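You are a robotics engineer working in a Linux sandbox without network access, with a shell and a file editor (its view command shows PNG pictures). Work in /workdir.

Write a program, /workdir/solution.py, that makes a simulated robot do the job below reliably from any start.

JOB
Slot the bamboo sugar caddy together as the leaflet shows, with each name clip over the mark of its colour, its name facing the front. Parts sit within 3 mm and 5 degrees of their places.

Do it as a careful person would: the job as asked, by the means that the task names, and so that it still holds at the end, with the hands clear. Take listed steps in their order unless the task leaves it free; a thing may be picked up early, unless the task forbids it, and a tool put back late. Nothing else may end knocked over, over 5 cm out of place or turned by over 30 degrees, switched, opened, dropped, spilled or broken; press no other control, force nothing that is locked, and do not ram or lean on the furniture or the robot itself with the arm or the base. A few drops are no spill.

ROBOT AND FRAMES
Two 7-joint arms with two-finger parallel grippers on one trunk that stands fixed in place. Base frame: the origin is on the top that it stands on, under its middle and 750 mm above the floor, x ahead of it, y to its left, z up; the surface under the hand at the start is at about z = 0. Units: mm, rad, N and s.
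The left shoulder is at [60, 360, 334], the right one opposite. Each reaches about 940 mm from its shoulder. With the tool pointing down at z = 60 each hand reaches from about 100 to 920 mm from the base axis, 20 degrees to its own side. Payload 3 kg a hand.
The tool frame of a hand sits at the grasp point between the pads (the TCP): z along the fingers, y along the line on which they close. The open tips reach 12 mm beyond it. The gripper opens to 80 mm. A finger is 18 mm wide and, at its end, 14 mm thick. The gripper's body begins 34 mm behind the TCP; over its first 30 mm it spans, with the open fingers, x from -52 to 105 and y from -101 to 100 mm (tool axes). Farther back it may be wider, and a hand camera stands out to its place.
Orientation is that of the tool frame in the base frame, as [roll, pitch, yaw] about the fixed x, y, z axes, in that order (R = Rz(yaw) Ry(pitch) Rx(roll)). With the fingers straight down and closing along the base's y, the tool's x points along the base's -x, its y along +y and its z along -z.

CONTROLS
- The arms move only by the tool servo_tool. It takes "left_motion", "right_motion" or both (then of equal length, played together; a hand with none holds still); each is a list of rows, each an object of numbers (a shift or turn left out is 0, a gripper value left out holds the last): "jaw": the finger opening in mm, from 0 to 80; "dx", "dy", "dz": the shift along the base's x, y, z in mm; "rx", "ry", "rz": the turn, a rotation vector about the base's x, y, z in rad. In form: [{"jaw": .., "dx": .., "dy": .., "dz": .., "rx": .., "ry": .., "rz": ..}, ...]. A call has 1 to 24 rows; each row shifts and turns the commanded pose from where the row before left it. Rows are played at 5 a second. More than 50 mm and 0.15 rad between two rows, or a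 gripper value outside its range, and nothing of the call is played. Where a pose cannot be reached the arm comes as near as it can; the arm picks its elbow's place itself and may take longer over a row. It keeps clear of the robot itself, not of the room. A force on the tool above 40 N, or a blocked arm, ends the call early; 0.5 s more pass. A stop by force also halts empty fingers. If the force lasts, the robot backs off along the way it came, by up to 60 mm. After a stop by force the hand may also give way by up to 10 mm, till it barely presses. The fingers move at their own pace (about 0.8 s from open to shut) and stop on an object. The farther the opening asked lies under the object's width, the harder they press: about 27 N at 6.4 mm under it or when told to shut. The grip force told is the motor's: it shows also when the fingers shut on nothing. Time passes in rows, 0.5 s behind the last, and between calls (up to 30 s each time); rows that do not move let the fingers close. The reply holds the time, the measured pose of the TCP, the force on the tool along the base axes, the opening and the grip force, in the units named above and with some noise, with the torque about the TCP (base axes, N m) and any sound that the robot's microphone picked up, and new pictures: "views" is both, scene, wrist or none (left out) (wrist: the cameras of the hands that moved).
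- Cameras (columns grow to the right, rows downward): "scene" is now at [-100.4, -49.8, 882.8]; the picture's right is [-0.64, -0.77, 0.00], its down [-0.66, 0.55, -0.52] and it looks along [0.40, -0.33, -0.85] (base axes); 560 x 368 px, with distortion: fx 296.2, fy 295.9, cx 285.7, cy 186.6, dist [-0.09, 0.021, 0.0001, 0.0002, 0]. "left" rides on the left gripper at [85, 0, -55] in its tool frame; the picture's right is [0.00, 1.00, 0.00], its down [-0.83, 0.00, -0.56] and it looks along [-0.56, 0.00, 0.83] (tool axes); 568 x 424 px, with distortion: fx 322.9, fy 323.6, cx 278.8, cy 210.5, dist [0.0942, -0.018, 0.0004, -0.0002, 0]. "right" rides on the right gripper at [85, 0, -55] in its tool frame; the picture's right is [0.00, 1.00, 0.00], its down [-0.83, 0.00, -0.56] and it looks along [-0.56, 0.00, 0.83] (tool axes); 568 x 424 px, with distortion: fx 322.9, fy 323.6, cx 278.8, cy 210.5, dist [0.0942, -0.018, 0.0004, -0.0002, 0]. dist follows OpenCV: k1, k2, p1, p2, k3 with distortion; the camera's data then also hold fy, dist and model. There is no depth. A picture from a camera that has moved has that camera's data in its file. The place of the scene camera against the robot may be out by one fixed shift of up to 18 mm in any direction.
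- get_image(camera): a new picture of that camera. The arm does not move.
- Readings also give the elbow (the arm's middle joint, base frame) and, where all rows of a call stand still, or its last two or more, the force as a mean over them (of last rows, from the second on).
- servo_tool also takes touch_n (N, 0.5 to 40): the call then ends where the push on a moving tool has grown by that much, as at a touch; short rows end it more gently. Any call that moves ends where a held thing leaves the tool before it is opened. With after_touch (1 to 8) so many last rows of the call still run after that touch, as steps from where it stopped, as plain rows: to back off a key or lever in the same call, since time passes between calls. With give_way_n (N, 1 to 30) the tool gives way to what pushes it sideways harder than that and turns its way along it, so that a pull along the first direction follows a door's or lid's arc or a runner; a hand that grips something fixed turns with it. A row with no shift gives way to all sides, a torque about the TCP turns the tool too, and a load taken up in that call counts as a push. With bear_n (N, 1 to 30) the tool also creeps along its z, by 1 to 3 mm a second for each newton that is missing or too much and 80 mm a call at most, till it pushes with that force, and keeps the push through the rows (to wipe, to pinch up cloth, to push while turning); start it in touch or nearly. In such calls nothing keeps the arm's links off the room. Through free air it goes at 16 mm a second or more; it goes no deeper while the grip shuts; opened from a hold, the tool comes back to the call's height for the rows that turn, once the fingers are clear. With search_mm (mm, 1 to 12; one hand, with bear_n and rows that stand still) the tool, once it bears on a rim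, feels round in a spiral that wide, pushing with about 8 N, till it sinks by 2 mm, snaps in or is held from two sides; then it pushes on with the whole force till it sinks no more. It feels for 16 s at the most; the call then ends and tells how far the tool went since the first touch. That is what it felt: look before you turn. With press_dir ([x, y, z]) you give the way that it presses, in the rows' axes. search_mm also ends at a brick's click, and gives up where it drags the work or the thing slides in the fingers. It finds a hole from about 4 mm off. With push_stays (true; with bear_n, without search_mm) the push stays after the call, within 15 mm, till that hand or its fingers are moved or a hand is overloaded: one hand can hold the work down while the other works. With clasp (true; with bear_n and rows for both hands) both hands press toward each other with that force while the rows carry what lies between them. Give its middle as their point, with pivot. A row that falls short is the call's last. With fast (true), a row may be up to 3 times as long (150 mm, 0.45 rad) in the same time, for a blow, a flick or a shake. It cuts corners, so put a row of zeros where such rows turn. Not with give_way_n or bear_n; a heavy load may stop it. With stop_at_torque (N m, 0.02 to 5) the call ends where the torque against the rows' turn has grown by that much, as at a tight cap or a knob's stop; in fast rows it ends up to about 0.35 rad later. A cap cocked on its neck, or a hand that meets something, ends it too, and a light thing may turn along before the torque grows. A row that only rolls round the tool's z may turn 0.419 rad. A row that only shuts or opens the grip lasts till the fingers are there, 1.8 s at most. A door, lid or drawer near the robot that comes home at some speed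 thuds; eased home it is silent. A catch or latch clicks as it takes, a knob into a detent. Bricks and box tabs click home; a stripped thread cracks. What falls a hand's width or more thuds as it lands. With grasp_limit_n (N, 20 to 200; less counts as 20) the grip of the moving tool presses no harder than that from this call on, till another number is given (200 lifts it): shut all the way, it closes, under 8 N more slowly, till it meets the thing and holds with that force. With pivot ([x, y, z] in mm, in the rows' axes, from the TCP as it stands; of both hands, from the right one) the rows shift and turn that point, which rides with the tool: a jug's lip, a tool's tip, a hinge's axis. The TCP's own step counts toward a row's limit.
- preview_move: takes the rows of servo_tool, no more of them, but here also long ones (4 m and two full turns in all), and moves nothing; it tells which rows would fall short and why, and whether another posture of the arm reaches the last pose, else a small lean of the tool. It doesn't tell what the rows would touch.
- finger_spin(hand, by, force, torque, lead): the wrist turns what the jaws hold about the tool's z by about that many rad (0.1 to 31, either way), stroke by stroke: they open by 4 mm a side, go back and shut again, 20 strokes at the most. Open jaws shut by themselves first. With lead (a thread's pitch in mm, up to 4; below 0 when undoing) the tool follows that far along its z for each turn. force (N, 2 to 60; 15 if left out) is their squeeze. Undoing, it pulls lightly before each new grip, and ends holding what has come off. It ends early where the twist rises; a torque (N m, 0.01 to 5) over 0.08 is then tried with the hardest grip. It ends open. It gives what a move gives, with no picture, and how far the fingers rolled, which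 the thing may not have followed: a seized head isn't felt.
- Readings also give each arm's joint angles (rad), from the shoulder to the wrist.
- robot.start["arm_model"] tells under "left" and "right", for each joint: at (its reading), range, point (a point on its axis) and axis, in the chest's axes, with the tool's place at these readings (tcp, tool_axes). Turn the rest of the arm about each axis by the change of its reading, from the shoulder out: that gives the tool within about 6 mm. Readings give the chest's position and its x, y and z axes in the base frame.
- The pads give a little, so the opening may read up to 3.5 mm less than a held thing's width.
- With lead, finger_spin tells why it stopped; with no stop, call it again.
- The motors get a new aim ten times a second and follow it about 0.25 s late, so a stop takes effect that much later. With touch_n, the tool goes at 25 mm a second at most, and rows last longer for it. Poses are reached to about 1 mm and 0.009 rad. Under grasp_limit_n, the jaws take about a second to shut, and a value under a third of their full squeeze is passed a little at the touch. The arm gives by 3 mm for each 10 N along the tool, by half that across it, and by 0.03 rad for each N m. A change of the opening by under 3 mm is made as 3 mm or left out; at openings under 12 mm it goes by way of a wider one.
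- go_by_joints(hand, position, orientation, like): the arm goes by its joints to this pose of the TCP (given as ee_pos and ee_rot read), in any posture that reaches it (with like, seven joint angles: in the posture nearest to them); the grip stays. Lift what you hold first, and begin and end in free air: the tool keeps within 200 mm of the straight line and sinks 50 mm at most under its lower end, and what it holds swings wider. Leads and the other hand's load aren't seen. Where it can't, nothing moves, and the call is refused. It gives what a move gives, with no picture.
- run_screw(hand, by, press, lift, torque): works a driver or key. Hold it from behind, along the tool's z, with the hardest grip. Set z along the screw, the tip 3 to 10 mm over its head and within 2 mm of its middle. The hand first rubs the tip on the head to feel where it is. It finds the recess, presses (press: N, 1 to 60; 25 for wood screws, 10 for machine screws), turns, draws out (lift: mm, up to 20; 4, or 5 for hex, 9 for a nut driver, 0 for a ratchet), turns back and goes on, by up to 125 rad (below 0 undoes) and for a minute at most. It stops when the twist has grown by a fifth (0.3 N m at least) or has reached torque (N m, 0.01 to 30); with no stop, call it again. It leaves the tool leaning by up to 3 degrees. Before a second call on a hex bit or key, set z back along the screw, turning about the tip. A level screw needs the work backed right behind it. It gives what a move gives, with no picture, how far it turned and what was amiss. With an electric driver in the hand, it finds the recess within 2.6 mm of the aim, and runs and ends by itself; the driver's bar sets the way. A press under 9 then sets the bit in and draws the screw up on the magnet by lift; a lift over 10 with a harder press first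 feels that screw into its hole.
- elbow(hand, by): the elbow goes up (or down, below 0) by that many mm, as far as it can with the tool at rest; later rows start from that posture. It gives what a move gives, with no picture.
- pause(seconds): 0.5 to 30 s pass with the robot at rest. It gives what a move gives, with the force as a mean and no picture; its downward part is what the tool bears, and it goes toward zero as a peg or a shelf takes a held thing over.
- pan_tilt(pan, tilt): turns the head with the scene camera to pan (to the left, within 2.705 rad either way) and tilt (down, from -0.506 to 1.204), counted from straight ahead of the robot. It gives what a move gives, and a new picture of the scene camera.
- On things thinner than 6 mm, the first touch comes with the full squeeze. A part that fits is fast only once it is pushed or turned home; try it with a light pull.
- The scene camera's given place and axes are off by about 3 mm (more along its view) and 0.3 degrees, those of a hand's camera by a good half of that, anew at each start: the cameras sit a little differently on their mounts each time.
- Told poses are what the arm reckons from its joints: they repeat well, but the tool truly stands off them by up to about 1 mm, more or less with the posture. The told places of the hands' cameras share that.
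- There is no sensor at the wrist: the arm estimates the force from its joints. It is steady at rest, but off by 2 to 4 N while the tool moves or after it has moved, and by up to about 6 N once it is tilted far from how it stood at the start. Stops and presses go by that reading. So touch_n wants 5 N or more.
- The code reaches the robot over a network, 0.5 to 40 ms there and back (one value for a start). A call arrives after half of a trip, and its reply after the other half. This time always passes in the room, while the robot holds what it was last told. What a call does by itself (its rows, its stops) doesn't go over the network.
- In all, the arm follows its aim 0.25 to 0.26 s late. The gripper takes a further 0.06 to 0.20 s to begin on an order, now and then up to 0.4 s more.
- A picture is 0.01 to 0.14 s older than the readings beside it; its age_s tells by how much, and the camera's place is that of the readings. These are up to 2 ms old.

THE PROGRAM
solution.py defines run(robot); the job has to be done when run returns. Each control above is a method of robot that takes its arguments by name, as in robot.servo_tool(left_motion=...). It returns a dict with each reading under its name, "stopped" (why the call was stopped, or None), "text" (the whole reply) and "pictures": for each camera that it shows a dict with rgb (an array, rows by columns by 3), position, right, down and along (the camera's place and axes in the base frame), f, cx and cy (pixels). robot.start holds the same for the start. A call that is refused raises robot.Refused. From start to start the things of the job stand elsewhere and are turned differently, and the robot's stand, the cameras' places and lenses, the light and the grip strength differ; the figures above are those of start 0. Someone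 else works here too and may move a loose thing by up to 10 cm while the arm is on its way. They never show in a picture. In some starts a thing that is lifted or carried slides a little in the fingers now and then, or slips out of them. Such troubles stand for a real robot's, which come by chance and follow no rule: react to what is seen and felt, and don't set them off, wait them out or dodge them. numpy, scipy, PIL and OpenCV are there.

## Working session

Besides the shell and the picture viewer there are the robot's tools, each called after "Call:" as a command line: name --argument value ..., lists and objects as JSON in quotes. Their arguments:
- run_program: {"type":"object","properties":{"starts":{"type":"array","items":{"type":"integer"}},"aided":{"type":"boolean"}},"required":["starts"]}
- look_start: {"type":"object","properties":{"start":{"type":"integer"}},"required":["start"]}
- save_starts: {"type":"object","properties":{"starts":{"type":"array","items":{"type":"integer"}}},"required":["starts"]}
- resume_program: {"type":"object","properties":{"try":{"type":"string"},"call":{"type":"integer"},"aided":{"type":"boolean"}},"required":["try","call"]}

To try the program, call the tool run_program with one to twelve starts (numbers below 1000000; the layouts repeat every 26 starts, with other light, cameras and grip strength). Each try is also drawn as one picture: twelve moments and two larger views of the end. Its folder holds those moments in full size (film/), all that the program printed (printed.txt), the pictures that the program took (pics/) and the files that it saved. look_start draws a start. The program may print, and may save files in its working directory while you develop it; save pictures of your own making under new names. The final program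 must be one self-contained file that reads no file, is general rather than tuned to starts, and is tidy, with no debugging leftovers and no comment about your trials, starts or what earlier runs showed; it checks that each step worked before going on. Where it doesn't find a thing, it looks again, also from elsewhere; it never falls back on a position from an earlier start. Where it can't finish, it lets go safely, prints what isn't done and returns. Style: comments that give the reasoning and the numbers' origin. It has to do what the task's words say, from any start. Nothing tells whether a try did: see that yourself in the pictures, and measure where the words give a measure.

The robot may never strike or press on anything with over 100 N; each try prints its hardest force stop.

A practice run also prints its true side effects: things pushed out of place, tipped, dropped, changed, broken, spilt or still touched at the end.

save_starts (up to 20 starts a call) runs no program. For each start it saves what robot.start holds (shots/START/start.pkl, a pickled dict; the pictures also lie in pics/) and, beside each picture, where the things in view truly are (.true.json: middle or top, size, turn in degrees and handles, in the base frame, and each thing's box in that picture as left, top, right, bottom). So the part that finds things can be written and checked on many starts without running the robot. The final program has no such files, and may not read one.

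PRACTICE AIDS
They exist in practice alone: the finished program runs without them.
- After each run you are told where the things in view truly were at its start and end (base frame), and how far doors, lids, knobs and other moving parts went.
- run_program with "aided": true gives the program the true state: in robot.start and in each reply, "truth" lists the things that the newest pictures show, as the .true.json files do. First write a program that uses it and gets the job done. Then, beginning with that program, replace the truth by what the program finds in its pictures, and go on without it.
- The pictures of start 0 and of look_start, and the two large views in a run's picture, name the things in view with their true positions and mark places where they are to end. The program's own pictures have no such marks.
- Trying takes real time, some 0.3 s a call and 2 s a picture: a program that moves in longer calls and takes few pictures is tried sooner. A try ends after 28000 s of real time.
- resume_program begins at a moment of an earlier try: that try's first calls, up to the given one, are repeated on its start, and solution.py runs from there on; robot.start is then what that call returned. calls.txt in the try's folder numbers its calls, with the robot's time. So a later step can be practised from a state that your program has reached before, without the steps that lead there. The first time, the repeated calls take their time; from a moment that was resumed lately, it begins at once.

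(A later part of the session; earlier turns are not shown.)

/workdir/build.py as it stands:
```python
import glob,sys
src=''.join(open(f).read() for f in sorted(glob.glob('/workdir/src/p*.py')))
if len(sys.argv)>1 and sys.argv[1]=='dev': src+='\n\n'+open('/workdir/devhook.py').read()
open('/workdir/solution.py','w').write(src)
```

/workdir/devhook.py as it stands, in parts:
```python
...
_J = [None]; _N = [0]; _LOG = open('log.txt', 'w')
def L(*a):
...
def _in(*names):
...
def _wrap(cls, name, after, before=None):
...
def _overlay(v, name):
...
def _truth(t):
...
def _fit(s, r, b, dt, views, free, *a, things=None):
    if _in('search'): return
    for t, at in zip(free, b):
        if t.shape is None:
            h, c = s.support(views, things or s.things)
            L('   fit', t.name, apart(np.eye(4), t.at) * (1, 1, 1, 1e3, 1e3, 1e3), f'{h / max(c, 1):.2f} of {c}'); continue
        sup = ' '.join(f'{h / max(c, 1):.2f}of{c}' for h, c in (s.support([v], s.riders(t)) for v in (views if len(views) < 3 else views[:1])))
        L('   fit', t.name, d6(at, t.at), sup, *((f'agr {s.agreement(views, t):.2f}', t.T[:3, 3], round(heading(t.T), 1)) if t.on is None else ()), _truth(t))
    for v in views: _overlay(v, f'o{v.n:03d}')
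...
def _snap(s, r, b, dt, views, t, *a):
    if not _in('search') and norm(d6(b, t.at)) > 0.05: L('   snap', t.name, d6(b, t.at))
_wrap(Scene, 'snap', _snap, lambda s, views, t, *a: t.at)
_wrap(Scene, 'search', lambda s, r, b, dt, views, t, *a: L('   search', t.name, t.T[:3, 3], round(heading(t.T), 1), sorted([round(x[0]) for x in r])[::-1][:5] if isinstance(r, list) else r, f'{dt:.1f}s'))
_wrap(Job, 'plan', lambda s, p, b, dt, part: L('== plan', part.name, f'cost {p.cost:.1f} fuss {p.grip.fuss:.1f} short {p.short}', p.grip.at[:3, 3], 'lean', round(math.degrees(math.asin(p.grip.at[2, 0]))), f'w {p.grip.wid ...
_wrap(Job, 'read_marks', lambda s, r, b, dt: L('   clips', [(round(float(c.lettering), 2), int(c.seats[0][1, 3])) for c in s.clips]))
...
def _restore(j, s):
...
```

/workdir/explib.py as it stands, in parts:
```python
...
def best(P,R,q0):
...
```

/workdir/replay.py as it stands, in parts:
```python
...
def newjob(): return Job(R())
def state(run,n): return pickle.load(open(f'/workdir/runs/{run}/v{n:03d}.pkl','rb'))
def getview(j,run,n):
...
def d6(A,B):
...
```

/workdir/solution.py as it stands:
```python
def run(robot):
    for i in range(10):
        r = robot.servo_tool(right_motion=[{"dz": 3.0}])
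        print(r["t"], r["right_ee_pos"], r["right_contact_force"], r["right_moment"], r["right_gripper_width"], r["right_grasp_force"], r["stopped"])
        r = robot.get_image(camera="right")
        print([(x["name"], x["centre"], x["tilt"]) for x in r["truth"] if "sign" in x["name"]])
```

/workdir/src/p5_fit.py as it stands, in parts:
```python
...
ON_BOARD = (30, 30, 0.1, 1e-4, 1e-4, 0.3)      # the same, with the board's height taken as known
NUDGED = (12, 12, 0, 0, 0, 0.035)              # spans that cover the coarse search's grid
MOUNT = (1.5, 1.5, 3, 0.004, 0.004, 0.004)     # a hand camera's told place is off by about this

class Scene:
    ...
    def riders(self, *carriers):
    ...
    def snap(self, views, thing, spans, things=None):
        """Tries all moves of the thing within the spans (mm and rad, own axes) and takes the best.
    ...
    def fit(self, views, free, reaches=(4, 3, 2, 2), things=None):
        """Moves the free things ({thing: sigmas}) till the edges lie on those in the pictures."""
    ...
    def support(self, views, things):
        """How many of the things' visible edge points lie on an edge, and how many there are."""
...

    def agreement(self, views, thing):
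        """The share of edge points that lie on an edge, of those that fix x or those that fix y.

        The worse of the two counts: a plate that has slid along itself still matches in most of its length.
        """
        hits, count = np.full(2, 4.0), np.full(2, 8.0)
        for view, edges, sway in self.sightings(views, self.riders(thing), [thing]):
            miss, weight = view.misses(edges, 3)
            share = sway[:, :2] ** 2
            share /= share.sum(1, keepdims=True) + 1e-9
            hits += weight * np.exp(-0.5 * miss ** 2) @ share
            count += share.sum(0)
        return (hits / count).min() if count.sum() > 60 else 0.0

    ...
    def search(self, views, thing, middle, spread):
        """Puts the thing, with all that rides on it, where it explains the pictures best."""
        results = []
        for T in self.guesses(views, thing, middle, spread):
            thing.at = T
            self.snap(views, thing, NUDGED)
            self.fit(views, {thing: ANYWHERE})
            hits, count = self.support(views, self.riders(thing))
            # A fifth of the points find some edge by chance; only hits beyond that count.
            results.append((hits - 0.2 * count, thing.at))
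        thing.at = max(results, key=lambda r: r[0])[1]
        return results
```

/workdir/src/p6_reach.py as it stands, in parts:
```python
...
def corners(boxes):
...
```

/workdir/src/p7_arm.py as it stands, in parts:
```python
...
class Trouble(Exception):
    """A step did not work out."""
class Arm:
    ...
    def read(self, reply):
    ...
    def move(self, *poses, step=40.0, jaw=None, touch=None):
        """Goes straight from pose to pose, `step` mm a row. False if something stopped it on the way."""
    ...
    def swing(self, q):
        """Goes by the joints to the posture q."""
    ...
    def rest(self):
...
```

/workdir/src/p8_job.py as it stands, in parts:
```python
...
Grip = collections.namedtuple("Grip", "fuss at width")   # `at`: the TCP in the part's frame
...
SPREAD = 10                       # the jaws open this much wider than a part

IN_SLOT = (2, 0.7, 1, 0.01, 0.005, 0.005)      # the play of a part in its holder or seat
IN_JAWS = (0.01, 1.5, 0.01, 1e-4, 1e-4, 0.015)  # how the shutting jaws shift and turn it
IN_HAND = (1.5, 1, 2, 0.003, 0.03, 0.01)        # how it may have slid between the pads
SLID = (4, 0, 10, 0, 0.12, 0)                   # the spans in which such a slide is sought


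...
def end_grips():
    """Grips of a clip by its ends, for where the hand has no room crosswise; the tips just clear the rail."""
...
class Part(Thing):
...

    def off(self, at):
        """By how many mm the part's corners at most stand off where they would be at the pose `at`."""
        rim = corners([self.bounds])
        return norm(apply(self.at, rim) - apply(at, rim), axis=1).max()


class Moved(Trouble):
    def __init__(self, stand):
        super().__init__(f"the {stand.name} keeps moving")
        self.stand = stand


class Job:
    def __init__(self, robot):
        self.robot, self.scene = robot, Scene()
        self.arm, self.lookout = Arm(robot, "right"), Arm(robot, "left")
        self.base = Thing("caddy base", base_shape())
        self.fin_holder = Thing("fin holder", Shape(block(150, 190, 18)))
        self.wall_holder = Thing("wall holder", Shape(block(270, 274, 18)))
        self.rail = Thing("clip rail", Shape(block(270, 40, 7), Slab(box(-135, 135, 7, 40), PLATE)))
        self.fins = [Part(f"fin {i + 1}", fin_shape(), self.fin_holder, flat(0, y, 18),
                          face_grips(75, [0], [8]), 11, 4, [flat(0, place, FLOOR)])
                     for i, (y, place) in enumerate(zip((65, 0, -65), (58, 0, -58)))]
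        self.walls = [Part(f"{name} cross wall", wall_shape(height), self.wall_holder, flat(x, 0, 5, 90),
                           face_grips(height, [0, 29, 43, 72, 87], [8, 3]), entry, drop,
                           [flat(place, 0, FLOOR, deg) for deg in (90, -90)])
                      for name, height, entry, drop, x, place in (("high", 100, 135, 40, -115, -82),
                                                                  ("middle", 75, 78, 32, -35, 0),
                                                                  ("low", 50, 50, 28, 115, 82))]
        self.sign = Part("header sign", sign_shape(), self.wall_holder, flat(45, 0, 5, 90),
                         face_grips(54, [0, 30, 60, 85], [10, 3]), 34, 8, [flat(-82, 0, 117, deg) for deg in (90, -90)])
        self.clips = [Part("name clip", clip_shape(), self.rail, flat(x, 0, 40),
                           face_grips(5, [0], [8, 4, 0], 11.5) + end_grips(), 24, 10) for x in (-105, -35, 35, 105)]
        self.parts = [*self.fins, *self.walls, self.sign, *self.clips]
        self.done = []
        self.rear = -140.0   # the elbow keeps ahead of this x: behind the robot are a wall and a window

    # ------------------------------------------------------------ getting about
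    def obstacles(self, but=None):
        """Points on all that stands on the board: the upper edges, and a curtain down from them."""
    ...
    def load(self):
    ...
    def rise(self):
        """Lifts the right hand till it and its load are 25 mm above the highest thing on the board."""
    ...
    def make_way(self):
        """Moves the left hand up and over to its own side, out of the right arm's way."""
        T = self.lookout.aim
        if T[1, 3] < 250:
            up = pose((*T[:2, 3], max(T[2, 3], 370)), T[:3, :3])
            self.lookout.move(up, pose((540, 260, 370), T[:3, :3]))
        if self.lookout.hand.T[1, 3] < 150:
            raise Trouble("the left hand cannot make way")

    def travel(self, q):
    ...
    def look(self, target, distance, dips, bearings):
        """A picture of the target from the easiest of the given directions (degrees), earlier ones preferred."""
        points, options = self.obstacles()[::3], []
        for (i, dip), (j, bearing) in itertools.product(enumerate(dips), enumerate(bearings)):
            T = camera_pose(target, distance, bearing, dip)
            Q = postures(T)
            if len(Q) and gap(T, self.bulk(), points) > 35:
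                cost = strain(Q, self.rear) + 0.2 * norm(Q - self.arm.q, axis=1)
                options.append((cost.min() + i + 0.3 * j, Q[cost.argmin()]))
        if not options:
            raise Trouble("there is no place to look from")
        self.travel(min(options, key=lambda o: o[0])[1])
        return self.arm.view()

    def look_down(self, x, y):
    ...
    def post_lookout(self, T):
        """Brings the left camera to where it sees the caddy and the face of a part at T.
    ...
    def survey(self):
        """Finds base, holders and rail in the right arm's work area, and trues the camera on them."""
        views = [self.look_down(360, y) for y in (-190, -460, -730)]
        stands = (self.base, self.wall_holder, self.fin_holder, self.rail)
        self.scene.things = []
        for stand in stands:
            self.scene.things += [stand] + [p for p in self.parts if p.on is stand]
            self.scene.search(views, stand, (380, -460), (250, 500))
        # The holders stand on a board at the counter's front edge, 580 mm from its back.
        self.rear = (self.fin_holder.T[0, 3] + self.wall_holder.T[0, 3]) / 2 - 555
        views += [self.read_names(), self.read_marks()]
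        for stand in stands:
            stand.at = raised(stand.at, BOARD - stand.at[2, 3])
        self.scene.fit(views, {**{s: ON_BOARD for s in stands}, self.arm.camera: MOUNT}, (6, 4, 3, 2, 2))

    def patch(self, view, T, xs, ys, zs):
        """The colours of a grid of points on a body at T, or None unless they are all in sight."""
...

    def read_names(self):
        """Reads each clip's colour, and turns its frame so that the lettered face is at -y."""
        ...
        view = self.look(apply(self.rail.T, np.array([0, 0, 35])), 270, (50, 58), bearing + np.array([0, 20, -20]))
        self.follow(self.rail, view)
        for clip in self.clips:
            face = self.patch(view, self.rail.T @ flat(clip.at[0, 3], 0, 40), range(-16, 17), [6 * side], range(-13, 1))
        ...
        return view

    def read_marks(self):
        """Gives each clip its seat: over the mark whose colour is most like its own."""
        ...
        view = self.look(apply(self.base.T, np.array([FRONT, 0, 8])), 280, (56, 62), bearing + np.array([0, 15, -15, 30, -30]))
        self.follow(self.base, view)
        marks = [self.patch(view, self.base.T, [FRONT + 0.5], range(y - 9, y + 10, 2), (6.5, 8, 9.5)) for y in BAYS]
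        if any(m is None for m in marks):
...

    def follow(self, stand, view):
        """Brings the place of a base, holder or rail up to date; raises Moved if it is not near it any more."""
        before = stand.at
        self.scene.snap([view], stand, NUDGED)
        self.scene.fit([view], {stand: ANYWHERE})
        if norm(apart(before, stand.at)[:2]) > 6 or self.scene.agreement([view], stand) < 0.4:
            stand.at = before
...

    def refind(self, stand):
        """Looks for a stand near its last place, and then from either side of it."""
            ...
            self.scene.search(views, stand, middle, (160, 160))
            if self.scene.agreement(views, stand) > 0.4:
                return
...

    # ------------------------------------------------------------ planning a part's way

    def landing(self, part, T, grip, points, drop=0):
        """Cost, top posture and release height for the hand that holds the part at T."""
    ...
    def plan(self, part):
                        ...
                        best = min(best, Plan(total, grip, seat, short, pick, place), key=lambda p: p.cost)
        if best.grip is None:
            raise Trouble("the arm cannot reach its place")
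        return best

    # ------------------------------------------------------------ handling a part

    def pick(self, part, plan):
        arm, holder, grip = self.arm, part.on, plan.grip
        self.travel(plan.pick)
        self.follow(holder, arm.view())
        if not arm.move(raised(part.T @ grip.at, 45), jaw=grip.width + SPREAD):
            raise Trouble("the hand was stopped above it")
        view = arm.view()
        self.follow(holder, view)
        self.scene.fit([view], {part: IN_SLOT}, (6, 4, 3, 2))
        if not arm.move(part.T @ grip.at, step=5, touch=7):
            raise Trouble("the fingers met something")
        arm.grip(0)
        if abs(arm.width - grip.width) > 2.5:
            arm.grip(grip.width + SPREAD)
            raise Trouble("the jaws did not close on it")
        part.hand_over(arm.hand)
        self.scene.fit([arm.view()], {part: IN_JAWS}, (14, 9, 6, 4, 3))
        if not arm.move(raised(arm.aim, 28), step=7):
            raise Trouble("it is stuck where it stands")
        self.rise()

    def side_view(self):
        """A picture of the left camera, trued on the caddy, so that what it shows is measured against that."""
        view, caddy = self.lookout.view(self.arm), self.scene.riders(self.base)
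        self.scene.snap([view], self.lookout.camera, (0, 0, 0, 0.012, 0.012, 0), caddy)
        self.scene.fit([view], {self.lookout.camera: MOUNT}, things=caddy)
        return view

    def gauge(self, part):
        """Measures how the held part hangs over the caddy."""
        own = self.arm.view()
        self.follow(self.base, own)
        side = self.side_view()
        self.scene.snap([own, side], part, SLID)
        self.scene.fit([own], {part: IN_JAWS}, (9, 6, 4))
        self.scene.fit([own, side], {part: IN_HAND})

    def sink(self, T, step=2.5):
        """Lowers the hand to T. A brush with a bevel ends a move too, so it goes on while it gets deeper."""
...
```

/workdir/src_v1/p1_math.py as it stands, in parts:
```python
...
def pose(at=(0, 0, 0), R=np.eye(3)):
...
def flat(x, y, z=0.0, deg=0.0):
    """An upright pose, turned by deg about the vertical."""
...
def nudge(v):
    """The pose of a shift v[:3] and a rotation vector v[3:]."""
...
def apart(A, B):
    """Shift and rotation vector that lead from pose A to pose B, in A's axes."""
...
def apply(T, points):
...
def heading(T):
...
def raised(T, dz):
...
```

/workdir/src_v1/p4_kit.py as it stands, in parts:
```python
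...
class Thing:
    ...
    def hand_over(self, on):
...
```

View /workdir/pics/m.png

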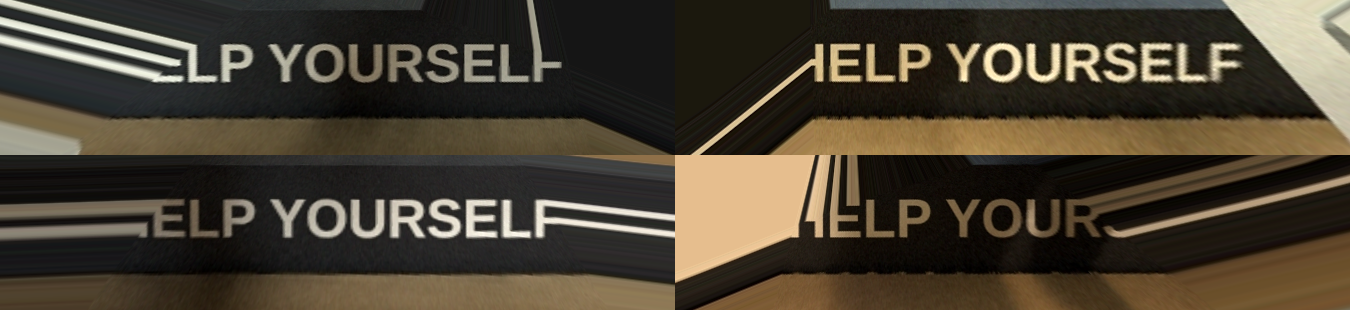

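```bash
cd /workdir && cp -r src src_v2 && python3 - <<'E'
p='src/p5_fit.py'; s=open(p).read()
s=s.replace('''    def agreement(self, views, thing):''','''    def track(self, views, thing, sigmas, heights):
        """Measures a part that has most likely stayed put, but may have slid in its own plane to about one
        of the heights. Returns the share of its edge points that lie on an edge."""
        before, results = thing.at, []
        for height in (None, *heights):
            thing.at = before @ flat(0, 0, height or 0)
            if height is not None:
                self.snap(views, thing, SLID)
            self.fit(views, {thing: sigmas})
            hits, count = self.support(views, [thing])
            # A search always finds a little more by chance, so it has to win by a tenth.
            results.append((hits / (count + 1) * (1 if height is None else 0.9), thing.at))
        share, thing.at = max(results, key=lambda r: r[0])
        return share

    def agreement(self, views, thing):''')
s=s.replace('''MOUNT = (1.5''','''SLID = (4, 0, 6, 0, 0.12, 0)                   # spans in which a part that has slid is sought
MOUNT = (1.5''')
s=s.replace("        return results\n","")
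open(p,'w').write(s)

p='src/p8_job.py'; s=open(p).read()
s=s.replace("SLID = (4, 0, 10, 0, 0.12, 0)                   # the spans in which such a slide is sought\n","")
s=s.replace('''class Job:
    def __init__''','''class Astray(Trouble):
    """A part is not where it was thought to be."""


class Job:
    def __init__''')
s=s.replace("        self.done = []\n","        self.done = []\n        self.posted = False   # whether the left camera stands over the work\n")
s=s.replace('''        T = self.lookout.aim
        if T[1, 3] < 250:''','''        T, self.posted = self.lookout.aim, False
        if T[1, 3] < 250:''')
s=s.replace('''        if not options:
            raise Trouble("the left hand has no place to look from")
        self.lookout.swing(min(options, key=lambda o: o[0])[1])
        self.lookout.rest()
''','''        if options:
            self.lookout.swing(min(options, key=lambda o: o[0])[1])
            self.lookout.rest()
            self.posted = True
''')
a=s.index("        views += [self.read_names(), self.read_marks()]"); b=s.index("    def patch(")
s=s[:a]+'''        # The close looks come from the other side, so the camera's error shifts things the other way in them.
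        first = [stand.at for stand in stands]
        names, marks = self.read_names(), self.read_marks()
        for stand, at in zip(stands, first):
            halfway = at @ nudge(apart(at, stand.at) / 2)
            stand.at = raised(halfway, BOARD - halfway[2, 3])
        free = {**{stand: ON_BOARD for stand in stands}, self.arm.camera: MOUNT}
        self.scene.fit([*views, names, marks], free, (8, 6, 4, 3, 2, 2))
        for seen, stand in [([names], self.rail), ([marks], self.base), *[(views, stand) for stand in stands]]:
            if self.scene.agreement(seen, stand) < 0.4:
                raise Trouble(f"the pictures disagree about the {stand.name}")

'''+s[b:]
s=s.replace("self.follow(self.rail, view)\n","self.follow(self.rail, view, slack=20)\n")
s=s.replace("""        self.follow(self.base, view)
        marks =""","""        self.follow(self.base, view, slack=20)
        marks =""")
s=s.replace("def follow(self, stand, view):","def follow(self, stand, view, slack=6):").replace("[:2]) > 6 or","[:2]) > slack or")
a=s.index("    # ------------------------------------------------------------ planning a part's way")
s=s[:a]+'''    def seek(self, part):
        """Looks for a part that has gone astray where it may have dropped to: in its seat, then in its holder."""
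        for stand, at in ((self.base, part.seats[0]), (part.holder, part.home)):
            part.on, part.at = stand, at
            for dips in ((62, 70), (80, 88)):
                view = self.look(part.T[:3, 3], 330, dips, heading(part.T) + np.array([90, -90, 60, -60, 120, -120]))
                self.follow(stand, view)
                if self.scene.track([view], part, IN_SLOT, (0, 10, 20, 30)) > SEEN:
                    return
                part.at = at
        raise Lost("it is neither in its seat nor in its holder")

'''+s[a:]
s=s.replace('''class Job:
    def __init__''','''class Lost(Exception):
    """A part cannot be fitted, and trying again would not help."""


class Job:
    def __init__''')
s=s.replace('''IN_SLOT = (2''','''SEEN = 0.5                        # of the edge points of a part that is there, more than this lie on edges

IN_SLOT = (2''')
s=s.replace('''        if best.grip is None:
            raise Trouble("the arm cannot reach its place")
        return best
''','''        return best
''')
a=s.index("    # ------------------------------------------------------------ handling a part")
s=s[:a]+'''    # ------------------------------------------------------------ handling a part

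    def straddle(self, part, grip, q):
        """Brings the open fingers down on either side of a standing part, from the posture q above it."""
        arm = self.arm
        self.travel(q)
        self.follow(part.on, arm.view())
        if not arm.move(raised(part.T @ grip.at, 45), jaw=grip.width + SPREAD):
            raise Trouble("the hand was stopped above it")
        view = arm.view()
        self.follow(part.on, view)
        self.scene.fit([view], {part: IN_SLOT}, (6, 4))
        if self.scene.track([view], part, IN_SLOT, (0,)) < SEEN:
            raise Astray("it does not stand where it did")
        arm.move(part.T @ grip.at, step=5, touch=7)
        if (arm.hand.T - part.T @ grip.at)[2, 3] > 2:
            raise Trouble("the fingers met something")

    def shunt(self, clip, cost):
        """Pushes a clip along the rail, if it is easier to take from elsewhere than at this cost."""
        here, offers = clip.at, []
        others = [c.at[0, 3] for c in self.clips if c.on is self.rail and c is not clip]
        for x in (-110, 110):
            if not any(min(x, here[0, 3]) - 45 < other < max(x, here[0, 3]) + 45 for other in others):
                clip.at = pose((x, 0, here[2, 3]), here[:3, :3])
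                offers.append((self.plan(clip).cost, x - here[0, 3]))
        clip.at = here
        if not offers or min(offers)[0] > cost - 4:
            return
        way, points, pushes = min(offers)[1], self.obstacles(but=clip), []
        for grip in end_grips():
            stops = [self.landing(clip, self.rail.T @ flat(x, 0) @ here, grip, points) for x in np.linspace(0, way, 5)]
            pushes.append((grip.fuss + max(stop[0] for stop in stops), grip, stops[0][1]))
        cost, grip, q = min(pushes, key=lambda p: p[0])
        if cost < math.inf:
            self.straddle(clip, grip, q)
            # One open finger does the pushing, once it has closed the gap of half the spread.
            begin = apply(inv(self.rail.T), self.arm.hand.T[:3, 3])[0]
            shift = self.rail.T @ flat(way + math.copysign(SPREAD / 2, way), 0, 0.5) @ inv(self.rail.T)
            self.arm.move(shift @ self.arm.aim, step=5, touch=7)
            gone = apply(inv(self.rail.T), self.arm.hand.T[:3, 3])[0] - begin
            clip.at = clip.home = flat(math.copysign(max(abs(gone) - SPREAD / 2, 0), way), 0) @ clip.at
            self.arm.move(self.rail.T @ flat(-math.copysign(SPREAD / 2, way), 0) @ inv(self.rail.T) @ self.arm.aim)
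            self.rise()

    def pick(self, part, plan):
        arm = self.arm
        self.straddle(part, plan.grip, plan.pick)
        arm.grip(0)
        stood, low, width = (part.on, part.at), arm.aim, arm.width
        if abs(width - plan.grip.width) < 2.5:
            part.hand_over(arm.hand)
            self.scene.fit([arm.view()], {part: IN_JAWS}, (14, 9, 6, 4, 3))
            gripped = part.at
            # Pads that hold only by a corner give more, so the opening tells of a slip too.
            if arm.move(raised(low, 28), step=7) and arm.width > width - 0.65:
                self.scene.track([arm.view()], part, IN_HAND, (-10, -20))
                if apart(gripped, part.at)[2] > -7:
                    part.at = gripped
                    return self.rise()
            if arm.width > 2:
                arm.move(low, step=4, touch=6)
        arm.grip(plan.grip.width + SPREAD)
        part.on, part.at = stood
        raise Trouble("it slips from the fingers")

    def side_views(self):
        """The left camera's picture, trued on the caddy, so that what it shows is measured against that."""
        if not self.posted:
            return []
        view, caddy = self.lookout.view(self.arm), self.scene.riders(self.base)
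        self.scene.snap([view], self.lookout.camera, (0, 0, 0, 0.012, 0.012, 0), caddy)
        self.scene.fit([view], {self.lookout.camera: MOUNT}, things=caddy)
        return [view]

    def gauge(self, part):
        """Measures how the held part hangs over the caddy."""
        if self.arm.width < 2:
            raise Astray("it has slipped from the fingers")
        own = self.arm.view()
        self.follow(self.base, own)
        self.scene.fit([own], {part: IN_JAWS}, (9, 6, 4))
        self.scene.track([own, *self.side_views()], part, IN_HAND, (0, -10, -20))

    def sink(self, T, step=2.5):
        """Lowers the hand to T, and returns by how much it falls short.

        A brush with a bevel ends a move too, so it goes on for as long as it gets deeper.
        """
        while True:
            before = self.arm.hand.T[2, 3]
            through = self.arm.move(T, step=step, touch=15)
            height = self.arm.hand.T[2, 3]
            if self.arm.width < 2:
                raise Astray("it has slipped from the fingers")
            if through or height - T[2, 3] < 2.5 or before - height < 1:
                return height - T[2, 3]

    def enter(self, part, plan, aside):
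        """Feeds the held part into its slots, `aside` off its middle; False if it has caught."""
        arm = self.arm

        def tool(height, along=0.0, slant=0.0):
            return self.base.T @ plan.seat @ pose((along + aside, 0, height), rot(1, slant)) @ inv(part.at)

        # A wall has about a millimetre of play between the sides. If an end lands on one, the wall turns
        # between the pads and wedges. So it goes in on a slant, one end 8 mm ahead of the other, each
        # kept 1.2 mm towards the middle as it passes the side's top.
        shy, slant = (1.2, 0.035) if part in self.walls else (0, 0)
        if not arm.move(tool(part.entry + 10, -shy, slant), step=25):
            return False
        self.gauge(part)
        arm.move(tool(part.entry + 7, -shy, slant), step=5)
        for height, along, tilt in ((-1, -shy, slant), (-1, shy, slant), (-6, shy, 0), (-8, 0, 0)):
            if self.sink(tool(part.entry + height, along, tilt)) > 3:
                return False
        if part not in self.clips:
            before = part.at
            self.scene.track(self.side_views(), part, IN_HAND, (0,))
            if abs(apart(before, part.at)[4]) * part.bounds[1, 0] > 3:
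                return False
            part.at = before
        # If the hand has room to go all the way, it aims 2 mm past the seat; the arm's give takes that up with 7 N.
        depth = plan.short or -2
        return depth + self.sink(tool(depth), step=4) < part.drop + 3

    def insert(self, part, plan):
        arm = self.arm
        self.travel(plan.place)
        self.post_lookout(self.base.T @ plan.seat)
        self.gauge(part)
        for aside in (0, 0, 1, -1):
            if self.enter(part, plan, aside):
                return self.release(part, self.base, plan.seat)
            arm.move(raised(arm.aim, (self.base.T @ plan.seat)[2, 3] + part.entry + 20 - part.T[2, 3]), step=8)
            self.gauge(part)
        raise Trouble("it does not go in")

    def release(self, part, stand, at):
        self.arm.grip(self.arm.width + SPREAD)
        part.on, part.at = stand, at
        self.arm.move(raised(self.arm.aim, 40), step=15)

    def check(self, part):
        """Looks whether a part that was let go has slid home."""
        seat, own = part.at, self.arm.view()
        self.follow(self.base, own)
        if self.scene.track([own, *self.side_views()], part, IN_SLOT, (0, 10, 20, 30)) < SEEN:
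            raise Astray("it is not seen in its seat")
        if part.off() < 3:
            part.at = seat
        self.rise()

    def put_back(self, part):
        """Sets a held part that cannot be fitted back into its holder, where it stands safely."""
        _, q, _ = self.landing(part, part.holder.T @ part.home, Grip(0, inv(part.at), 0), self.obstacles())
        if q is not None:
            self.travel(q)
            self.follow(part.holder, self.arm.view())
            self.sink(part.holder.T @ part.home @ inv(part.at), step=5)
            self.release(part, part.holder, part.home)

    # ------------------------------------------------------------ the whole job

    def attempt(self, part):
        plan = self.plan(part)
        if part.on is self.rail and plan.cost > 8:
            self.shunt(part, plan.cost)
            plan = self.plan(part)
        if plan.grip is None:
            raise Lost("the hand cannot reach it or its place")
        if part is not self.load():
            self.pick(part, plan)
        self.insert(part, plan)
        self.check(part)

    def fit_in(self, part, within=3):
        """Works at a part till it is seen to sit in its place."""
        trouble = None
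        for _ in range(7):
            try:
                if trouble:
                    self.rise()
                if isinstance(trouble, Moved):
                    self.refind(trouble.stand)
                if isinstance(trouble, Astray):
                    self.seek(part)
                if part.off() >= within:
                    self.attempt(part)
                if part.off() < 3:
                    return
                trouble = Trouble("it does not slide home")
            except Trouble as new:
                trouble = new
        raise Lost(trouble)

    def inspect(self):
        """Measures the clips from the front, where a shift along the wall shows best."""
        bearing = heading(self.base.T) + 180
        view = self.look(apply(self.base.T, np.array([82, 0, 60])), 270, (50, 58), bearing + np.array([0, 15, -15, 30, -30]))
        self.follow(self.base, view)
        for clip in self.clips:
            self.scene.track([view], clip, IN_SLOT, (0,))

    def work(self):
        for tries_left in range(3, -1, -1):
            try:
                self.survey()
                break
            except Trouble:
                if not tries_left:
                    raise
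        # The caddy's high back is what stands in the hand's way, so the clip farthest from it goes first.
        back = apply(self.base.T, np.array([-FRONT, 0, 0]))
        clips = sorted(self.clips, key=lambda c: -norm(c.T[:3, 3] - back))
        for part in [*self.fins, *self.walls, self.sign, *clips]:
            self.fit_in(part)
            self.done.append(part)
        for _ in range(3):
            self.inspect()
            askew = [clip for clip in self.clips if clip.off() >= 2]
            if not askew:
                break
            for clip in askew:
                self.fit_in(clip, within=2)


def tint(rgb):
    """A colour's direction away from grey: the same in light and in shade."""
    c = np.log(rgb) - np.log(rgb).mean()
    return c / (norm(c) + 0.1)


def run(robot):
    job = Job(robot)
    try:
        job.work()
    except (Trouble, Lost) as trouble:
        print("Not done:", trouble)
'''
a=s.index("    def off(self, at):"); b=s.index("class Moved")
s=s[:a]+'''    def off(self):
        """By how many mm the part's corners at most stand off their places in the caddy."""
        if self.on.name != "caddy base":
            return math.inf
        rim = corners([self.bounds])
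        return min(norm(apply(self.at, rim) - apply(seat, rim), axis=1).max() for seat in self.seats)


'''+s[b:]
open(p,'w').write(s)
E
cat > t_survey.py <<'E'
exec(open('/workdir/replay.py').read())
rng=np.random.default_rng(int(sys.argv[1])); sc=float(sys.argv[2])
for run in sys.argv[3:]:
    j=newjob(); s6=state(run,6)
    if s6['side']!='right' or s6['call']>25: print(run,'skip'); continue
    _restore(j,s6); ref={t.name:t.at for t in (j.base,j.rail,j.fin_holder,j.wall_holder)}; cam0=j.arm.camera.at; seats0=[int(c.seats[0][1,3]) for c in j.clips]
    for k in range(3):
        j=newjob(); e=rng.normal(size=6)*(1.7,1.7,2.5,.003,.003,.003)*sc; vs=[getview(j,run,n) for n in range(1,6)]
        for v in vs: v.told=v.told@cam0@nudge(e)
        it=iter(vs); j.look=lambda *a: next(it)
        j.scene.guesses=lambda views,t,*a:[ref[t.name]]
        try: j.survey(); r='ok'
        except Trouble as t: r=str(t)
        print(run,e*(1,1,1,1e3,1e3,1e3),r,'worst',round(max(norm(apart(ref[t.name],t.at)[:3]) for t in (j.base,j.rail,j.fin_holder,j.wall_holder)),1),
              'cam',apart(np.eye(4),nudge(e)@j.arm.camera.at)[:3], r=='ok' and seats0==[int(c.seats[0][1,3]) for c in j.clips],flush=True)
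E
(python3 t_survey.py 1 1.6 013_start26 013_start27 013_start28 013_start30 013_start31 > /tmp/a.txt &  python3 t_survey.py 2 1.6 013_start32 013_start34 013_start36 013_start39 013_start41 > /tmp/b.txt; wait); cat /tmp/a.txt /tmp/b.txt
```

```text
013_start26 [ 0.94  2.23  1.32 -6.26  4.35  2.14] ok worst 0.0 cam [-0.01 -0.01 -0.  ] True
013_start26 [-1.46  1.58  1.46  1.41  0.14  2.62] ok worst 0.0 cam [-0.02  0.04  0.  ] True
013_start26 [-2.   -0.44 -1.93  2.87  0.19 -1.4 ] ok worst 0.0 cam [-0.03  0.01 -0.  ] True
013_start27 [-2.13 -0.7   0.03 -1.32  6.21  4.83] ok worst 0.0 cam [-0.07 -0.01 -0.  ] True
013_start27 [-7.37 -5.14 -0.7  -2.03  1.03  1.04] ok worst 0.1 cam [-0.13 -0.1   0.  ] True
013_start27 [ 5.76 -3.02 -1.51  9.81  3.1   3.18] the caddy base keeps moving worst 10.1 cam [ 5.76 -3.02 -1.51] False
013_start28 [-1.4  -4.48  0.67  0.52 -5.89 -3.28] ok worst 0.0 cam [ 0.02 -0.1   0.01] True
013_start28 [-0.2  -2.57 -0.39  0.46  0.17 -2.43] ok worst 0.0 cam [ 0.01 -0.05  0.  ] True
013_start28 [ 1.61  2.42  1.28 -3.93  3.51 -2.41] ok worst 0.0 cam [ 0.02  0.02 -0.  ] True
013_start30 [ 2.39 -2.92  3.66 -0.1  -5.99 -1.51] ok worst 0.0 cam [ 0.08 -0.07  0.01] True
013_start30 [ 0.15  0.74 -3.93 -5.32  0.96 -2.24] ok worst 0.0 cam [-0.04 -0.03 -0.  ] True
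013_start30 [ 0.64  2.07 -6.6   1.22  5.88 -1.43] ok worst 0.0 cam [-0.06  0.06 -0.02] True
013_start31 [-2.21  2.05  1.01  4.3  -1.66 -7.11] ok worst 0.0 cam [-0.03  0.12 -0.01] True
013_start31 [-0.3  -1.21  3.1   0.93 -7.83 -5.74] ok worst 0.0 cam [0.05 0.02 0.  ] True
013_start31 [ 2.4   1.85 -2.56 -0.01  2.14  2.25] ok worst 0.0 cam [ 0.04  0.08 -0.01] True
013_start32 [  0.51  -1.42  -1.65 -11.72   8.64   5.49] the pictures disagree about the clip rail worst 0.1 cam [-0.05 -0.19  0.01] False
013_start32 [-0.89  2.1   1.12 -2.66  4.69 -1.49] the pictures disagree about the clip rail worst 0.0 cam [-0.06 -0.02  0.  ] False
013_start32 [-0.89 -2.15  1.82 -0.48  2.62 -2.91] the pictures disagree about the clip rail worst 0.0 cam [-0.05 -0.1   0.01] False
013_start34 [ 0.34 -2.43  3.37  0.9   1.59  1.97] ok worst 0.0 cam [-0.02 -0.03  0.  ] True
013_start34 [-2.75  2.13  8.23 -7.86 -8.3  -7.22] ok worst 0.0 cam [ 0.06 -0.    0.02] True
013_start34 [2.29 0.35 4.31 3.47 1.01 1.36] ok worst 0.0 cam [ 0.08  0.07 -0.  ] True
013_start36 [-0.46  2.36 -4.52 -2.02  1.17  8.65] ok worst 0.0 cam [ 0.02  0.04 -0.01] True
013_start36 [-2.08 -2.94 -2.25  4.65 -1.13  6.36] the caddy base keeps moving worst 6.8 cam [-2.08 -2.94 -2.25] False
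013_start36 [-5.09  3.07  4.14 -6.81  0.74  5.84] the clip rail keeps moving worst 8.7 cam [-5.09  3.07  4.14] False
013_start39 [ 0.24  2.72  9.5   1.31 -1.35 -3.7 ] the pictures disagree about the clip rail worst 0.0 cam [0.   0.11 0.  ] False
013_start39 [ 1.76 -0.54 -0.71 -0.51  3.12 -5.12] the pictures disagree about the clip rail worst 0.0 cam [ 0.01  0.02 -0.01] False
013_start39 [-4.16 -6.62  4.79  0.35  7.25 -0.04] the pictures disagree about the clip rail worst 3.3 cam [-0.29 -3.4  -0.44] False
013_start41 [-2.02  1.3  -0.31 -6.02 -4.25  8.48] ok worst 0.0 cam [ 0.03 -0.03 -0.01] True
013_start41 [ 0.96  1.13 -1.11 -3.31  4.28 -0.5 ] ok worst 0.0 cam [ 0.02 -0.01 -0.01] True
013_start41 [-2.06 -0.36 -3.62  0.91  5.42 -4.01] ok worst 0.0 cam [-0.04 -0.   -0.  ] True
```

```bash
cd /workdir && cat > t_agr.py <<'E'
exec(open('/workdir/replay.py').read())
import re
for run in sorted(os.path.basename(d) for d in glob.glob('/workdir/runs/01[23]_*')):
    j=newjob(); s6=state(run,6)
    if s6['side']!='right' or s6['call']>25 or '33' in run or '35' in run: continue
    _restore(j,s6); vs=[getview(j,run,n) for n in range(1,6)]
    f=lambda seen,t:(lambda h,c:f'{j.scene.agreement(seen,t):.2f}/{h/c:.2f}')(*j.scene.support(seen,j.scene.riders(t)))
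    print(run,f(vs[3:4],j.rail),f(vs[4:],j.base),'|',*[f(vs[:3],t) for t in (j.base,j.wall_holder,j.fin_holder,j.rail)])
for name in ('caddy base','wall holder','fin holder','clip rail'):
    a=sorted(float(m) for f in glob.glob('/workdir/runs/01[23]_*/log.txt') for m in re.findall(f'fit {name} .* agr ([0-9.]+)',open(f).read()))
    print(name,len(a),a[:14],a[len(a)//2])
E
python3 t_agr.py
```

```text
012_start16 0.61/0.72 0.68/0.69 | 0.58/0.65 0.72/0.76 0.68/0.70 0.51/0.61
012_start3 0.65/0.69 0.61/0.64 | 0.60/0.66 0.68/0.75 0.66/0.67 0.45/0.57
013_start26 0.64/0.68 0.58/0.62 | 0.65/0.70 0.64/0.76 0.73/0.74 0.52/0.65
013_start27 0.67/0.72 0.59/0.61 | 0.65/0.70 0.71/0.75 0.71/0.73 0.40/0.57
013_start28 0.65/0.71 0.64/0.67 | 0.64/0.68 0.74/0.80 0.76/0.77 0.52/0.66
013_start30 0.58/0.66 0.61/0.64 | 0.58/0.65 0.57/0.59 0.62/0.65 0.54/0.55
013_start31 0.67/0.70 0.58/0.62 | 0.61/0.67 0.71/0.75 0.71/0.74 0.43/0.60
013_start32 0.68/0.69 0.65/0.67 | 0.63/0.68 0.74/0.76 0.72/0.73 0.38/0.61
013_start34 0.59/0.70 0.64/0.68 | 0.62/0.68 0.66/0.76 0.67/0.69 0.55/0.55
013_start36 0.66/0.68 0.61/0.62 | 0.66/0.71 0.71/0.79 0.71/0.74 0.40/0.60
013_start39 0.58/0.59 0.58/0.59 | 0.59/0.65 0.56/0.70 0.62/0.63 0.31/0.53
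013_start41 0.64/0.68 0.61/0.64 | 0.62/0.69 0.73/0.80 0.69/0.71 0.51/0.62
caddy base 452 [0.15, 0.47, 0.48, 0.5, 0.51, 0.52, 0.53, 0.53, 0.53, 0.53, 0.53, 0.53, 0.54, 0.55] 0.66
wall holder 117 [0.5, 0.5, 0.5, 0.5, 0.5, 0.5, 0.5, 0.5, 0.5, 0.5, 0.5, 0.5, 0.5, 0.5] 0.73
fin holder 91 [0.62, 0.63, 0.65, 0.66, 0.66, 0.67, 0.68, 0.68, 0.68, 0.69, 0.69, 0.69, 0.7, 0.71] 0.77
clip rail 118 [0.48, 0.54, 0.55, 0.55, 0.55, 0.55, 0.56, 0.56, 0.56, 0.57, 0.57, 0.58, 0.58, 0.58] 0.67
```

```bash
cd /workdir && python3 - <<'E'
p='src/p5_fit.py'; s=open(p).read()
s=s.replace('''    def track(self''','''    def share(self, views, thing):
        """The share of edge points that lie on an edge, of the thing and all that rides on it."""
        hits, count = self.support(views, self.riders(thing))
        return hits / (count + 1)

    def track(self''')
s=s.replace('''            hits, count = self.support(views, [thing])
''','').replace("hits / (count + 1) * (1 if","self.share(views, thing) * (1 if")
open(p,'w').write(s)
p='src/p8_job.py'; s=open(p).read()
s=s.replace('''        for seen, stand in [([names], self.rail), ([marks], self.base), *[(views, stand) for stand in stands]]:
            if self.scene.agreement(seen, stand) < 0.4:
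''','''        for seen, stand in [([names], self.rail), ([marks], self.base), *[(views, stand) for stand in stands]]:
            if self.scene.share(seen, stand) < SEEN:
''')
s=s.replace("if self.scene.agreement(views, stand) > 0.4:","if self.scene.share(views, stand) > SEEN:")
s=s.replace("self.scene.snap([view], stand, NUDGED)","self.scene.snap([view], stand, np.maximum(NUDGED, (slack, slack, 0, 0, 0, 0)))")
s=s.replace("self.scene.agreement([view], stand) < 0.4","self.scene.agreement([view], stand) < 0.35")
s=s.replace("SEEN = 0.5                        # of the edge points of a part that is there, more than this lie on edges","SEEN = 0.45                       # of the edge points of a thing that is there, more than this lie on edges")
open(p,'w').write(s)
E
(python3 t_survey.py 1 1.6 013_start26 013_start27 > /tmp/a.txt &  python3 t_survey.py 2 1.6 013_start32 013_start34 013_start36 013_start39 > /tmp/b.txt; wait); cat /tmp/a.txt /tmp/b.txt | cut -d']' -f2- | cut -c1-60 | sort | uniq -c | sort -rn | awk '{print $2,$3,$4,$5,$6,$7,$8}' | tr '\n' ';'
cat > t_track.py <<'E'
exec(open('/workdir/replay.py').read())
# own-view track right after gripping / at the top, and presence checks
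def truthd(t,s):
    c=apply(t.T,(t.shape.points.min(0)+t.shape.points.max(0))/2)
    m=[x for x in s['truth'] if x['name'].split()[-1] in t.name.split() and (t.name.split()[-1]!='wall' or x['name']==t.name)]
    x=min(m,key=lambda x:norm(x['centre']-c)); return (x['centre']-c)@t.T[:3,:3]
for run in sys.argv[1:]:
    j=newjob(); prev=None; out=[]; seen=set()
    for n in range(6,140):
        try: s=state(run,n)
        except Exception: break
        _restore(j,s); p=j.load()
        if p and s['side']=='right' and j.arm.hand.T[2,3]>170 and id(p) not in seen and prev is p:
            seen.add(id(p)); v=getview(j,run,n); a=p.at
            sh=j.scene.track([v],p,IN_HAND,(-10,-20)); d=d6(a,p.at)
            p.at=a; out.append(f'{p.name[:3]} {sh:.2f} {d[2]:.0f}/{truthd(p,s)[2]:.0f}')
        prev=p
    print(run,' | '.join(out),flush=True)
E
(python3 t_track.py 013_start26 013_start27 013_start28 013_start30 013_start31 > /tmp/a.txt &  python3 t_track.py 013_start32 013_start34 013_start35 013_start36 013_start39 013_start41 > /tmp/b.txt; wait); echo; cat /tmp/a.txt /tmp/b.txt
```

```text
the pictures disagree about the clip rail;the caddy base keeps moving worst 6.8;the caddy base keeps moving worst 10.1;ok worst 0.1 cam [-0.13 -0.1 0.;ok worst 0.1 cam [-0.05 -0.19 0.01];ok worst 0.0 cam [0. 0.11 0.;ok worst 0.0 cam [-0.07 -0.01 -0.;ok worst 0.0 cam [-0.07 0.03 0.;ok worst 0.0 cam [-0.06 -0.02 0.;ok worst 0.0 cam [-0.05 -0.1 0.01];ok worst 0.0 cam [-0.03 0.01 -0.;ok worst 0.0 cam [-0.02 -0.03 0.;ok worst 0.0 cam [-0.02 0.04 0.;ok worst 0.0 cam [-0.01 -0.01 -0.;ok worst 0.0 cam [ 0.08 0.07;ok worst 0.0 cam [ 0.06 -0.;ok worst 0.0 cam [ 0.02 0.04;ok worst 0.0 cam [ 0.01 0.02;
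013_start26 fin 0.93 -0/1 | fin 0.90 0/0 | fin 0.87 -0/1 | hig 0.78 -13/-4 | mid 0.94 -1/1 | low 0.83 -0/0 | hea 0.73 0/2 | nam 0.83 0/-1 | nam 0.81 0/-1 | nam 0.77 0/-1 | nam 0.80 -0/-1
013_start27 fin 0.85 -0/0 | fin 0.84 -0/1 | fin 0.84 0/-0 | hig 0.70 -1/0 | mid 0.90 -0/0 | low 0.84 0/0 | hea 0.83 -2/-2 | nam 0.78 0/-1 | nam 0.75 0/-1 | nam 0.74 0/-0 | nam 0.84 1/-0
013_start28 fin 0.76 -0/-0 | fin 0.81 -0/0 | fin 0.77 -0/0 | hig 0.95 -1/1 | mid 0.86 -0/1 | low 0.88 0/0 | hea 0.80 -0/1 | nam 0.78 0/-0 | nam 0.79 1/-0 | nam 0.83 0/-1 | nam 0.81 0/0
013_start30 fin 0.84 0/1 | fin 0.84 -0/0 | fin 0.81 -1/-0 | hig 0.81 -1/-0 | mid 0.52 -24/-11 | low 0.77 -0/-1 | hea 0.67 -19/-22
013_start31 fin 0.85 -0/0 | fin 0.84 -1/1 | fin 0.75 -1/-0 | hig 0.83 -1/0 | mid 0.91 -0/-0 | low 0.82 0/0 | hea 0.80 -0/-1 | nam 0.78 0/-1 | nam 0.80 -0/-1 | nam 0.76 -0/-1 | nam 0.78 1/-1
013_start32 fin 0.83 -0/-0 | fin 0.86 -0/-0 | fin 0.76 -1/0 | hig 0.57 -0/-1 | mid 0.87 -1/0 | low 0.87 1/0 | hea 0.76 -0/-0 | nam 0.82 1/0 | nam 0.79 1/0 | nam 0.84 -0/-0 | nam 0.79 1/0
013_start34 fin 0.86 -0/-0 | fin 0.76 -0/-0 | fin 0.82 -0/1 | hig 0.80 -1/0 | mid 0.95 -0/0 | low 0.81 0/0 | hea 0.79 -0/0 | nam 0.80 1/-0 | nam 0.83 -0/-1 | nam 0.86 0/-0 | nam 0.87 0/0
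013_start35 fin 0.82 0/1 | fin 0.77 -0/0 | fin 0.73 0/1 | hig 0.94 -0/1 | mid 0.88 -0/1 | low 0.78 1/0 | hea 0.77 -1/0 | nam 0.85 1/-0 | nam 0.77 1/0 | nam 0.76 0/-0 | nam 0.81 0/-0
013_start36 fin 0.77 -0/1 | fin 0.88 -0/0 | fin 0.80 -0/0 | hig 0.81 0/1 | mid 0.90 -0/1 | low 0.87 0/0 | hea 0.78 -26/-22
013_start39 fin 0.78 -0/-0 | fin 0.84 -0/1 | fin 0.85 -0/0 | hig 0.71 0/1 | mid 0.87 -0/-0 | low 0.76 0/0 | hea 0.79 -1/0 | nam 0.78 1/-1 | nam 0.74 0/-0 | nam 0.80 0/-1 | nam 0.77 -0/-1
013_start41 fin 0.87 -0/-0 | fin 0.80 -0/-0 | fin 0.75 -0/0 | hig 0.89 -0/0 | mid 0.93 -0/0 | low 0.89 -1/-1 | hea 0.81 -0/2 | nam 0.86 0/-1 | nam 0.88 0/-1 | nam 0.79 0/-1 | nam 0.81 0/-1
```

```bash
cd /workdir && cat > t_s2.py <<'E'
exec(open('/workdir/replay.py').read())
for run,e in (('013_start36',(-2.08,-2.94,-2.25,4.65,-1.13,6.36)),('013_start27',(5.76,-3.02,-1.51,9.81,3.1,3.18)),('013_start36',(-5.09,3.07,4.14,-6.81,0.74,5.84))):
    j=newjob(); _restore(j,state(run,6)); ref={t.name:t.at for t in (j.base,j.rail,j.fin_holder,j.wall_holder)}; cam0=j.arm.camera.at
    j=newjob(); vs=[getview(j,run,n) for n in range(1,6)]; e=np.array(e)*(1,1,1,1e-3,1e-3,1e-3)
    for v in vs: v.told=v.told@cam0@nudge(e)
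    it=iter(vs); j.look=lambda *a: next(it); j.scene.guesses=lambda views,t,*a:[ref[t.name]]
    def wrap(n):
        f=getattr(j.scene,n)
        def g(views,t,*a,**k):
            f(views,t,*a,**k); t=t if n=='snap' else list(t)[0]
            if views[0].n>3 or len(views)>3 or n=='fit' and t in (j.base,j.rail): print('  ',n,t.name,d6(ref[t.name],t.at),round(j.scene.agreement(views,t),2),round(j.scene.share(views,t),2))
        setattr(j.scene,n,g)
    wrap('snap'); wrap('fit')
    try: j.survey(); print('ok')
    except Trouble as t: print(t)
E
python3 t_s2.py
```

```text
   fit caddy base [-4.7  -2.16  2.02 -0.    0.   -0.31] 0.55 0.6
   fit clip rail [-3.53  4.76  1.22  0.   -0.   -0.18] 0.39 0.52
   snap clip rail [ 2.44 -6.26  1.22  0.   -0.   -0.58] 0.61 0.62
   fit clip rail [ 2.34 -4.78 -0.69  0.    0.   -0.48] 0.66 0.69
   snap caddy base [-4.67  1.84  2.02 -0.    0.   -0.31] 0.25 0.33
   fit caddy base [-4.5   2.1   1.85 -0.    0.   -0.51] 0.26 0.33
the caddy base keeps moving
   fit caddy base [-6.67  7.31  1.78  0.    0.   -0.12] 0.61 0.63
   fit clip rail [ 6.77  6.57  0.05 -0.   -0.   -0.32] 0.39 0.5
   snap clip rail [-7.31 -7.35  0.05 -0.   -0.   -0.32] 0.43 0.61
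   fit clip rail [-6.77 -5.53 -2.28 -0.    0.   -0.25] 0.66 0.72
   snap caddy base [ 0.3  -8.71  1.78  0.    0.   -0.12] 0.27 0.27
   fit caddy base [ 1.56 -8.55  2.98  0.    0.   -0.41] 0.32 0.32
the caddy base keeps moving
   fit caddy base [ 5.86 -4.44 -4.58 -0.   -0.   -0.24] 0.6 0.63
   fit clip rail [-5.65 -5.72 -2.99 -0.    0.   -0.2 ] 0.36 0.52
   snap clip rail [ 3.4   8.24 -2.99 -0.    0.   -0.2 ] 0.39 0.49
   fit clip rail [ 4.8   6.55 -0.04  0.    0.   -0.42] 0.64 0.67
   snap caddy base [-9.09  7.63 -4.58 -0.   -0.    0.02] 0.33 0.36
   fit caddy base [-6.54  5.43  0.1  -0.    0.   -0.31] 0.58 0.59
   fit caddy base [ 0.  0. -0. -0.  0.  0.] 0.65 0.67
ok
```

```bash
cd /workdir && python3 - <<'E'
p='src/p8_job.py'; s=open(p).read()
s=s.replace("view, slack=20)","view, trued=False)").replace("def follow(self, stand, view, slack=6):","def follow(self, stand, view, trued=True):")
s=s.replace("""        before = stand.at
        self.scene.snap([view], stand, np.maximum(NUDGED, (slack, slack, 0, 0, 0, 0)))
""","""        # Till the camera is trued, its error may show a thing some 15 mm off from one side to the other.
        before, spans, slack = (stand.at, NUDGED, 6) if trued else (stand.at, (17, 17, 7, 0, 0, 0), 22)
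        self.scene.snap([view], stand, spans)
""")
open(p,'w').write(s)
p='devhook.py'; s=open(p).read()
s=s.replace("    if _in('search'): return\n","    if _in('search', 'track'): return\n").replace("if not _in('search') and","if not _in('search', 'track') and")
s=s.replace("_wrap(Scene, 'search', lambda s, r, b, dt, views, t, *a: L('   search', t.name, t.T[:3, 3], round(heading(t.T), 1), sorted([round(x[0]) for x in r])[::-1][:5] if isinstance(r, list) else r, f'{dt:.1f}s'))",
"""_wrap(Scene, 'search', lambda s, r, b, dt, views, t, *a: L('   search', t.name, t.T[:3, 3], round(heading(t.T), 1), round(s.share(views, t), 2), f'{dt:.1f}s'))
def _track(s, r, b, dt, views, t, *a):
    L('   track', t.name, d6(b, t.at), f'{r:.2f}', [round(float(s.share([v], t)), 2) for v in views], _truth(t), f'off {t.off():.1f}' if t.on is _J[0].base else '')
    for v in views: _overlay(v, f'o{v.n:03d}')
_wrap(Scene, 'track', _track, lambda s, views, t, *a: t.at)
for _n in ('shunt', 'seek', 'inspect', 'refind', 'put_back'): _wrap(Job, _n, lambda *a, **k: None, (lambda n: lambda s, *a: L('== ' + n))(_n))""")
s=s.replace("lambda s, p, b, dt, part: L('== plan'","lambda s, p, b, dt, part: L('== plan none', part.name) if p.grip is None else L('== plan'")
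open(p,'w').write(s)
E
(python3 t_survey.py 1 1.6 013_start26 013_start27 > /tmp/a.txt &  python3 t_survey.py 2 1.6 013_start32 013_start34 013_start36 013_start39 > /tmp/b.txt; wait); grep -hv "True" /tmp/a.txt /tmp/b.txt; cat /tmp/a.txt /tmp/b.txt | grep -c True; python3 build.py dev
```

```text
013_start27 [ 5.76 -3.02 -1.51  9.81  3.1   3.18] the pictures disagree about the clip rail worst 5.5 cam [ 4.02 -4.22 -0.06] False
013_start39 [-4.16 -6.62  4.79  0.35  7.25 -0.04] the pictures disagree about the clip rail worst 3.4 cam [-0.29 -3.4  -0.44] False
16
```

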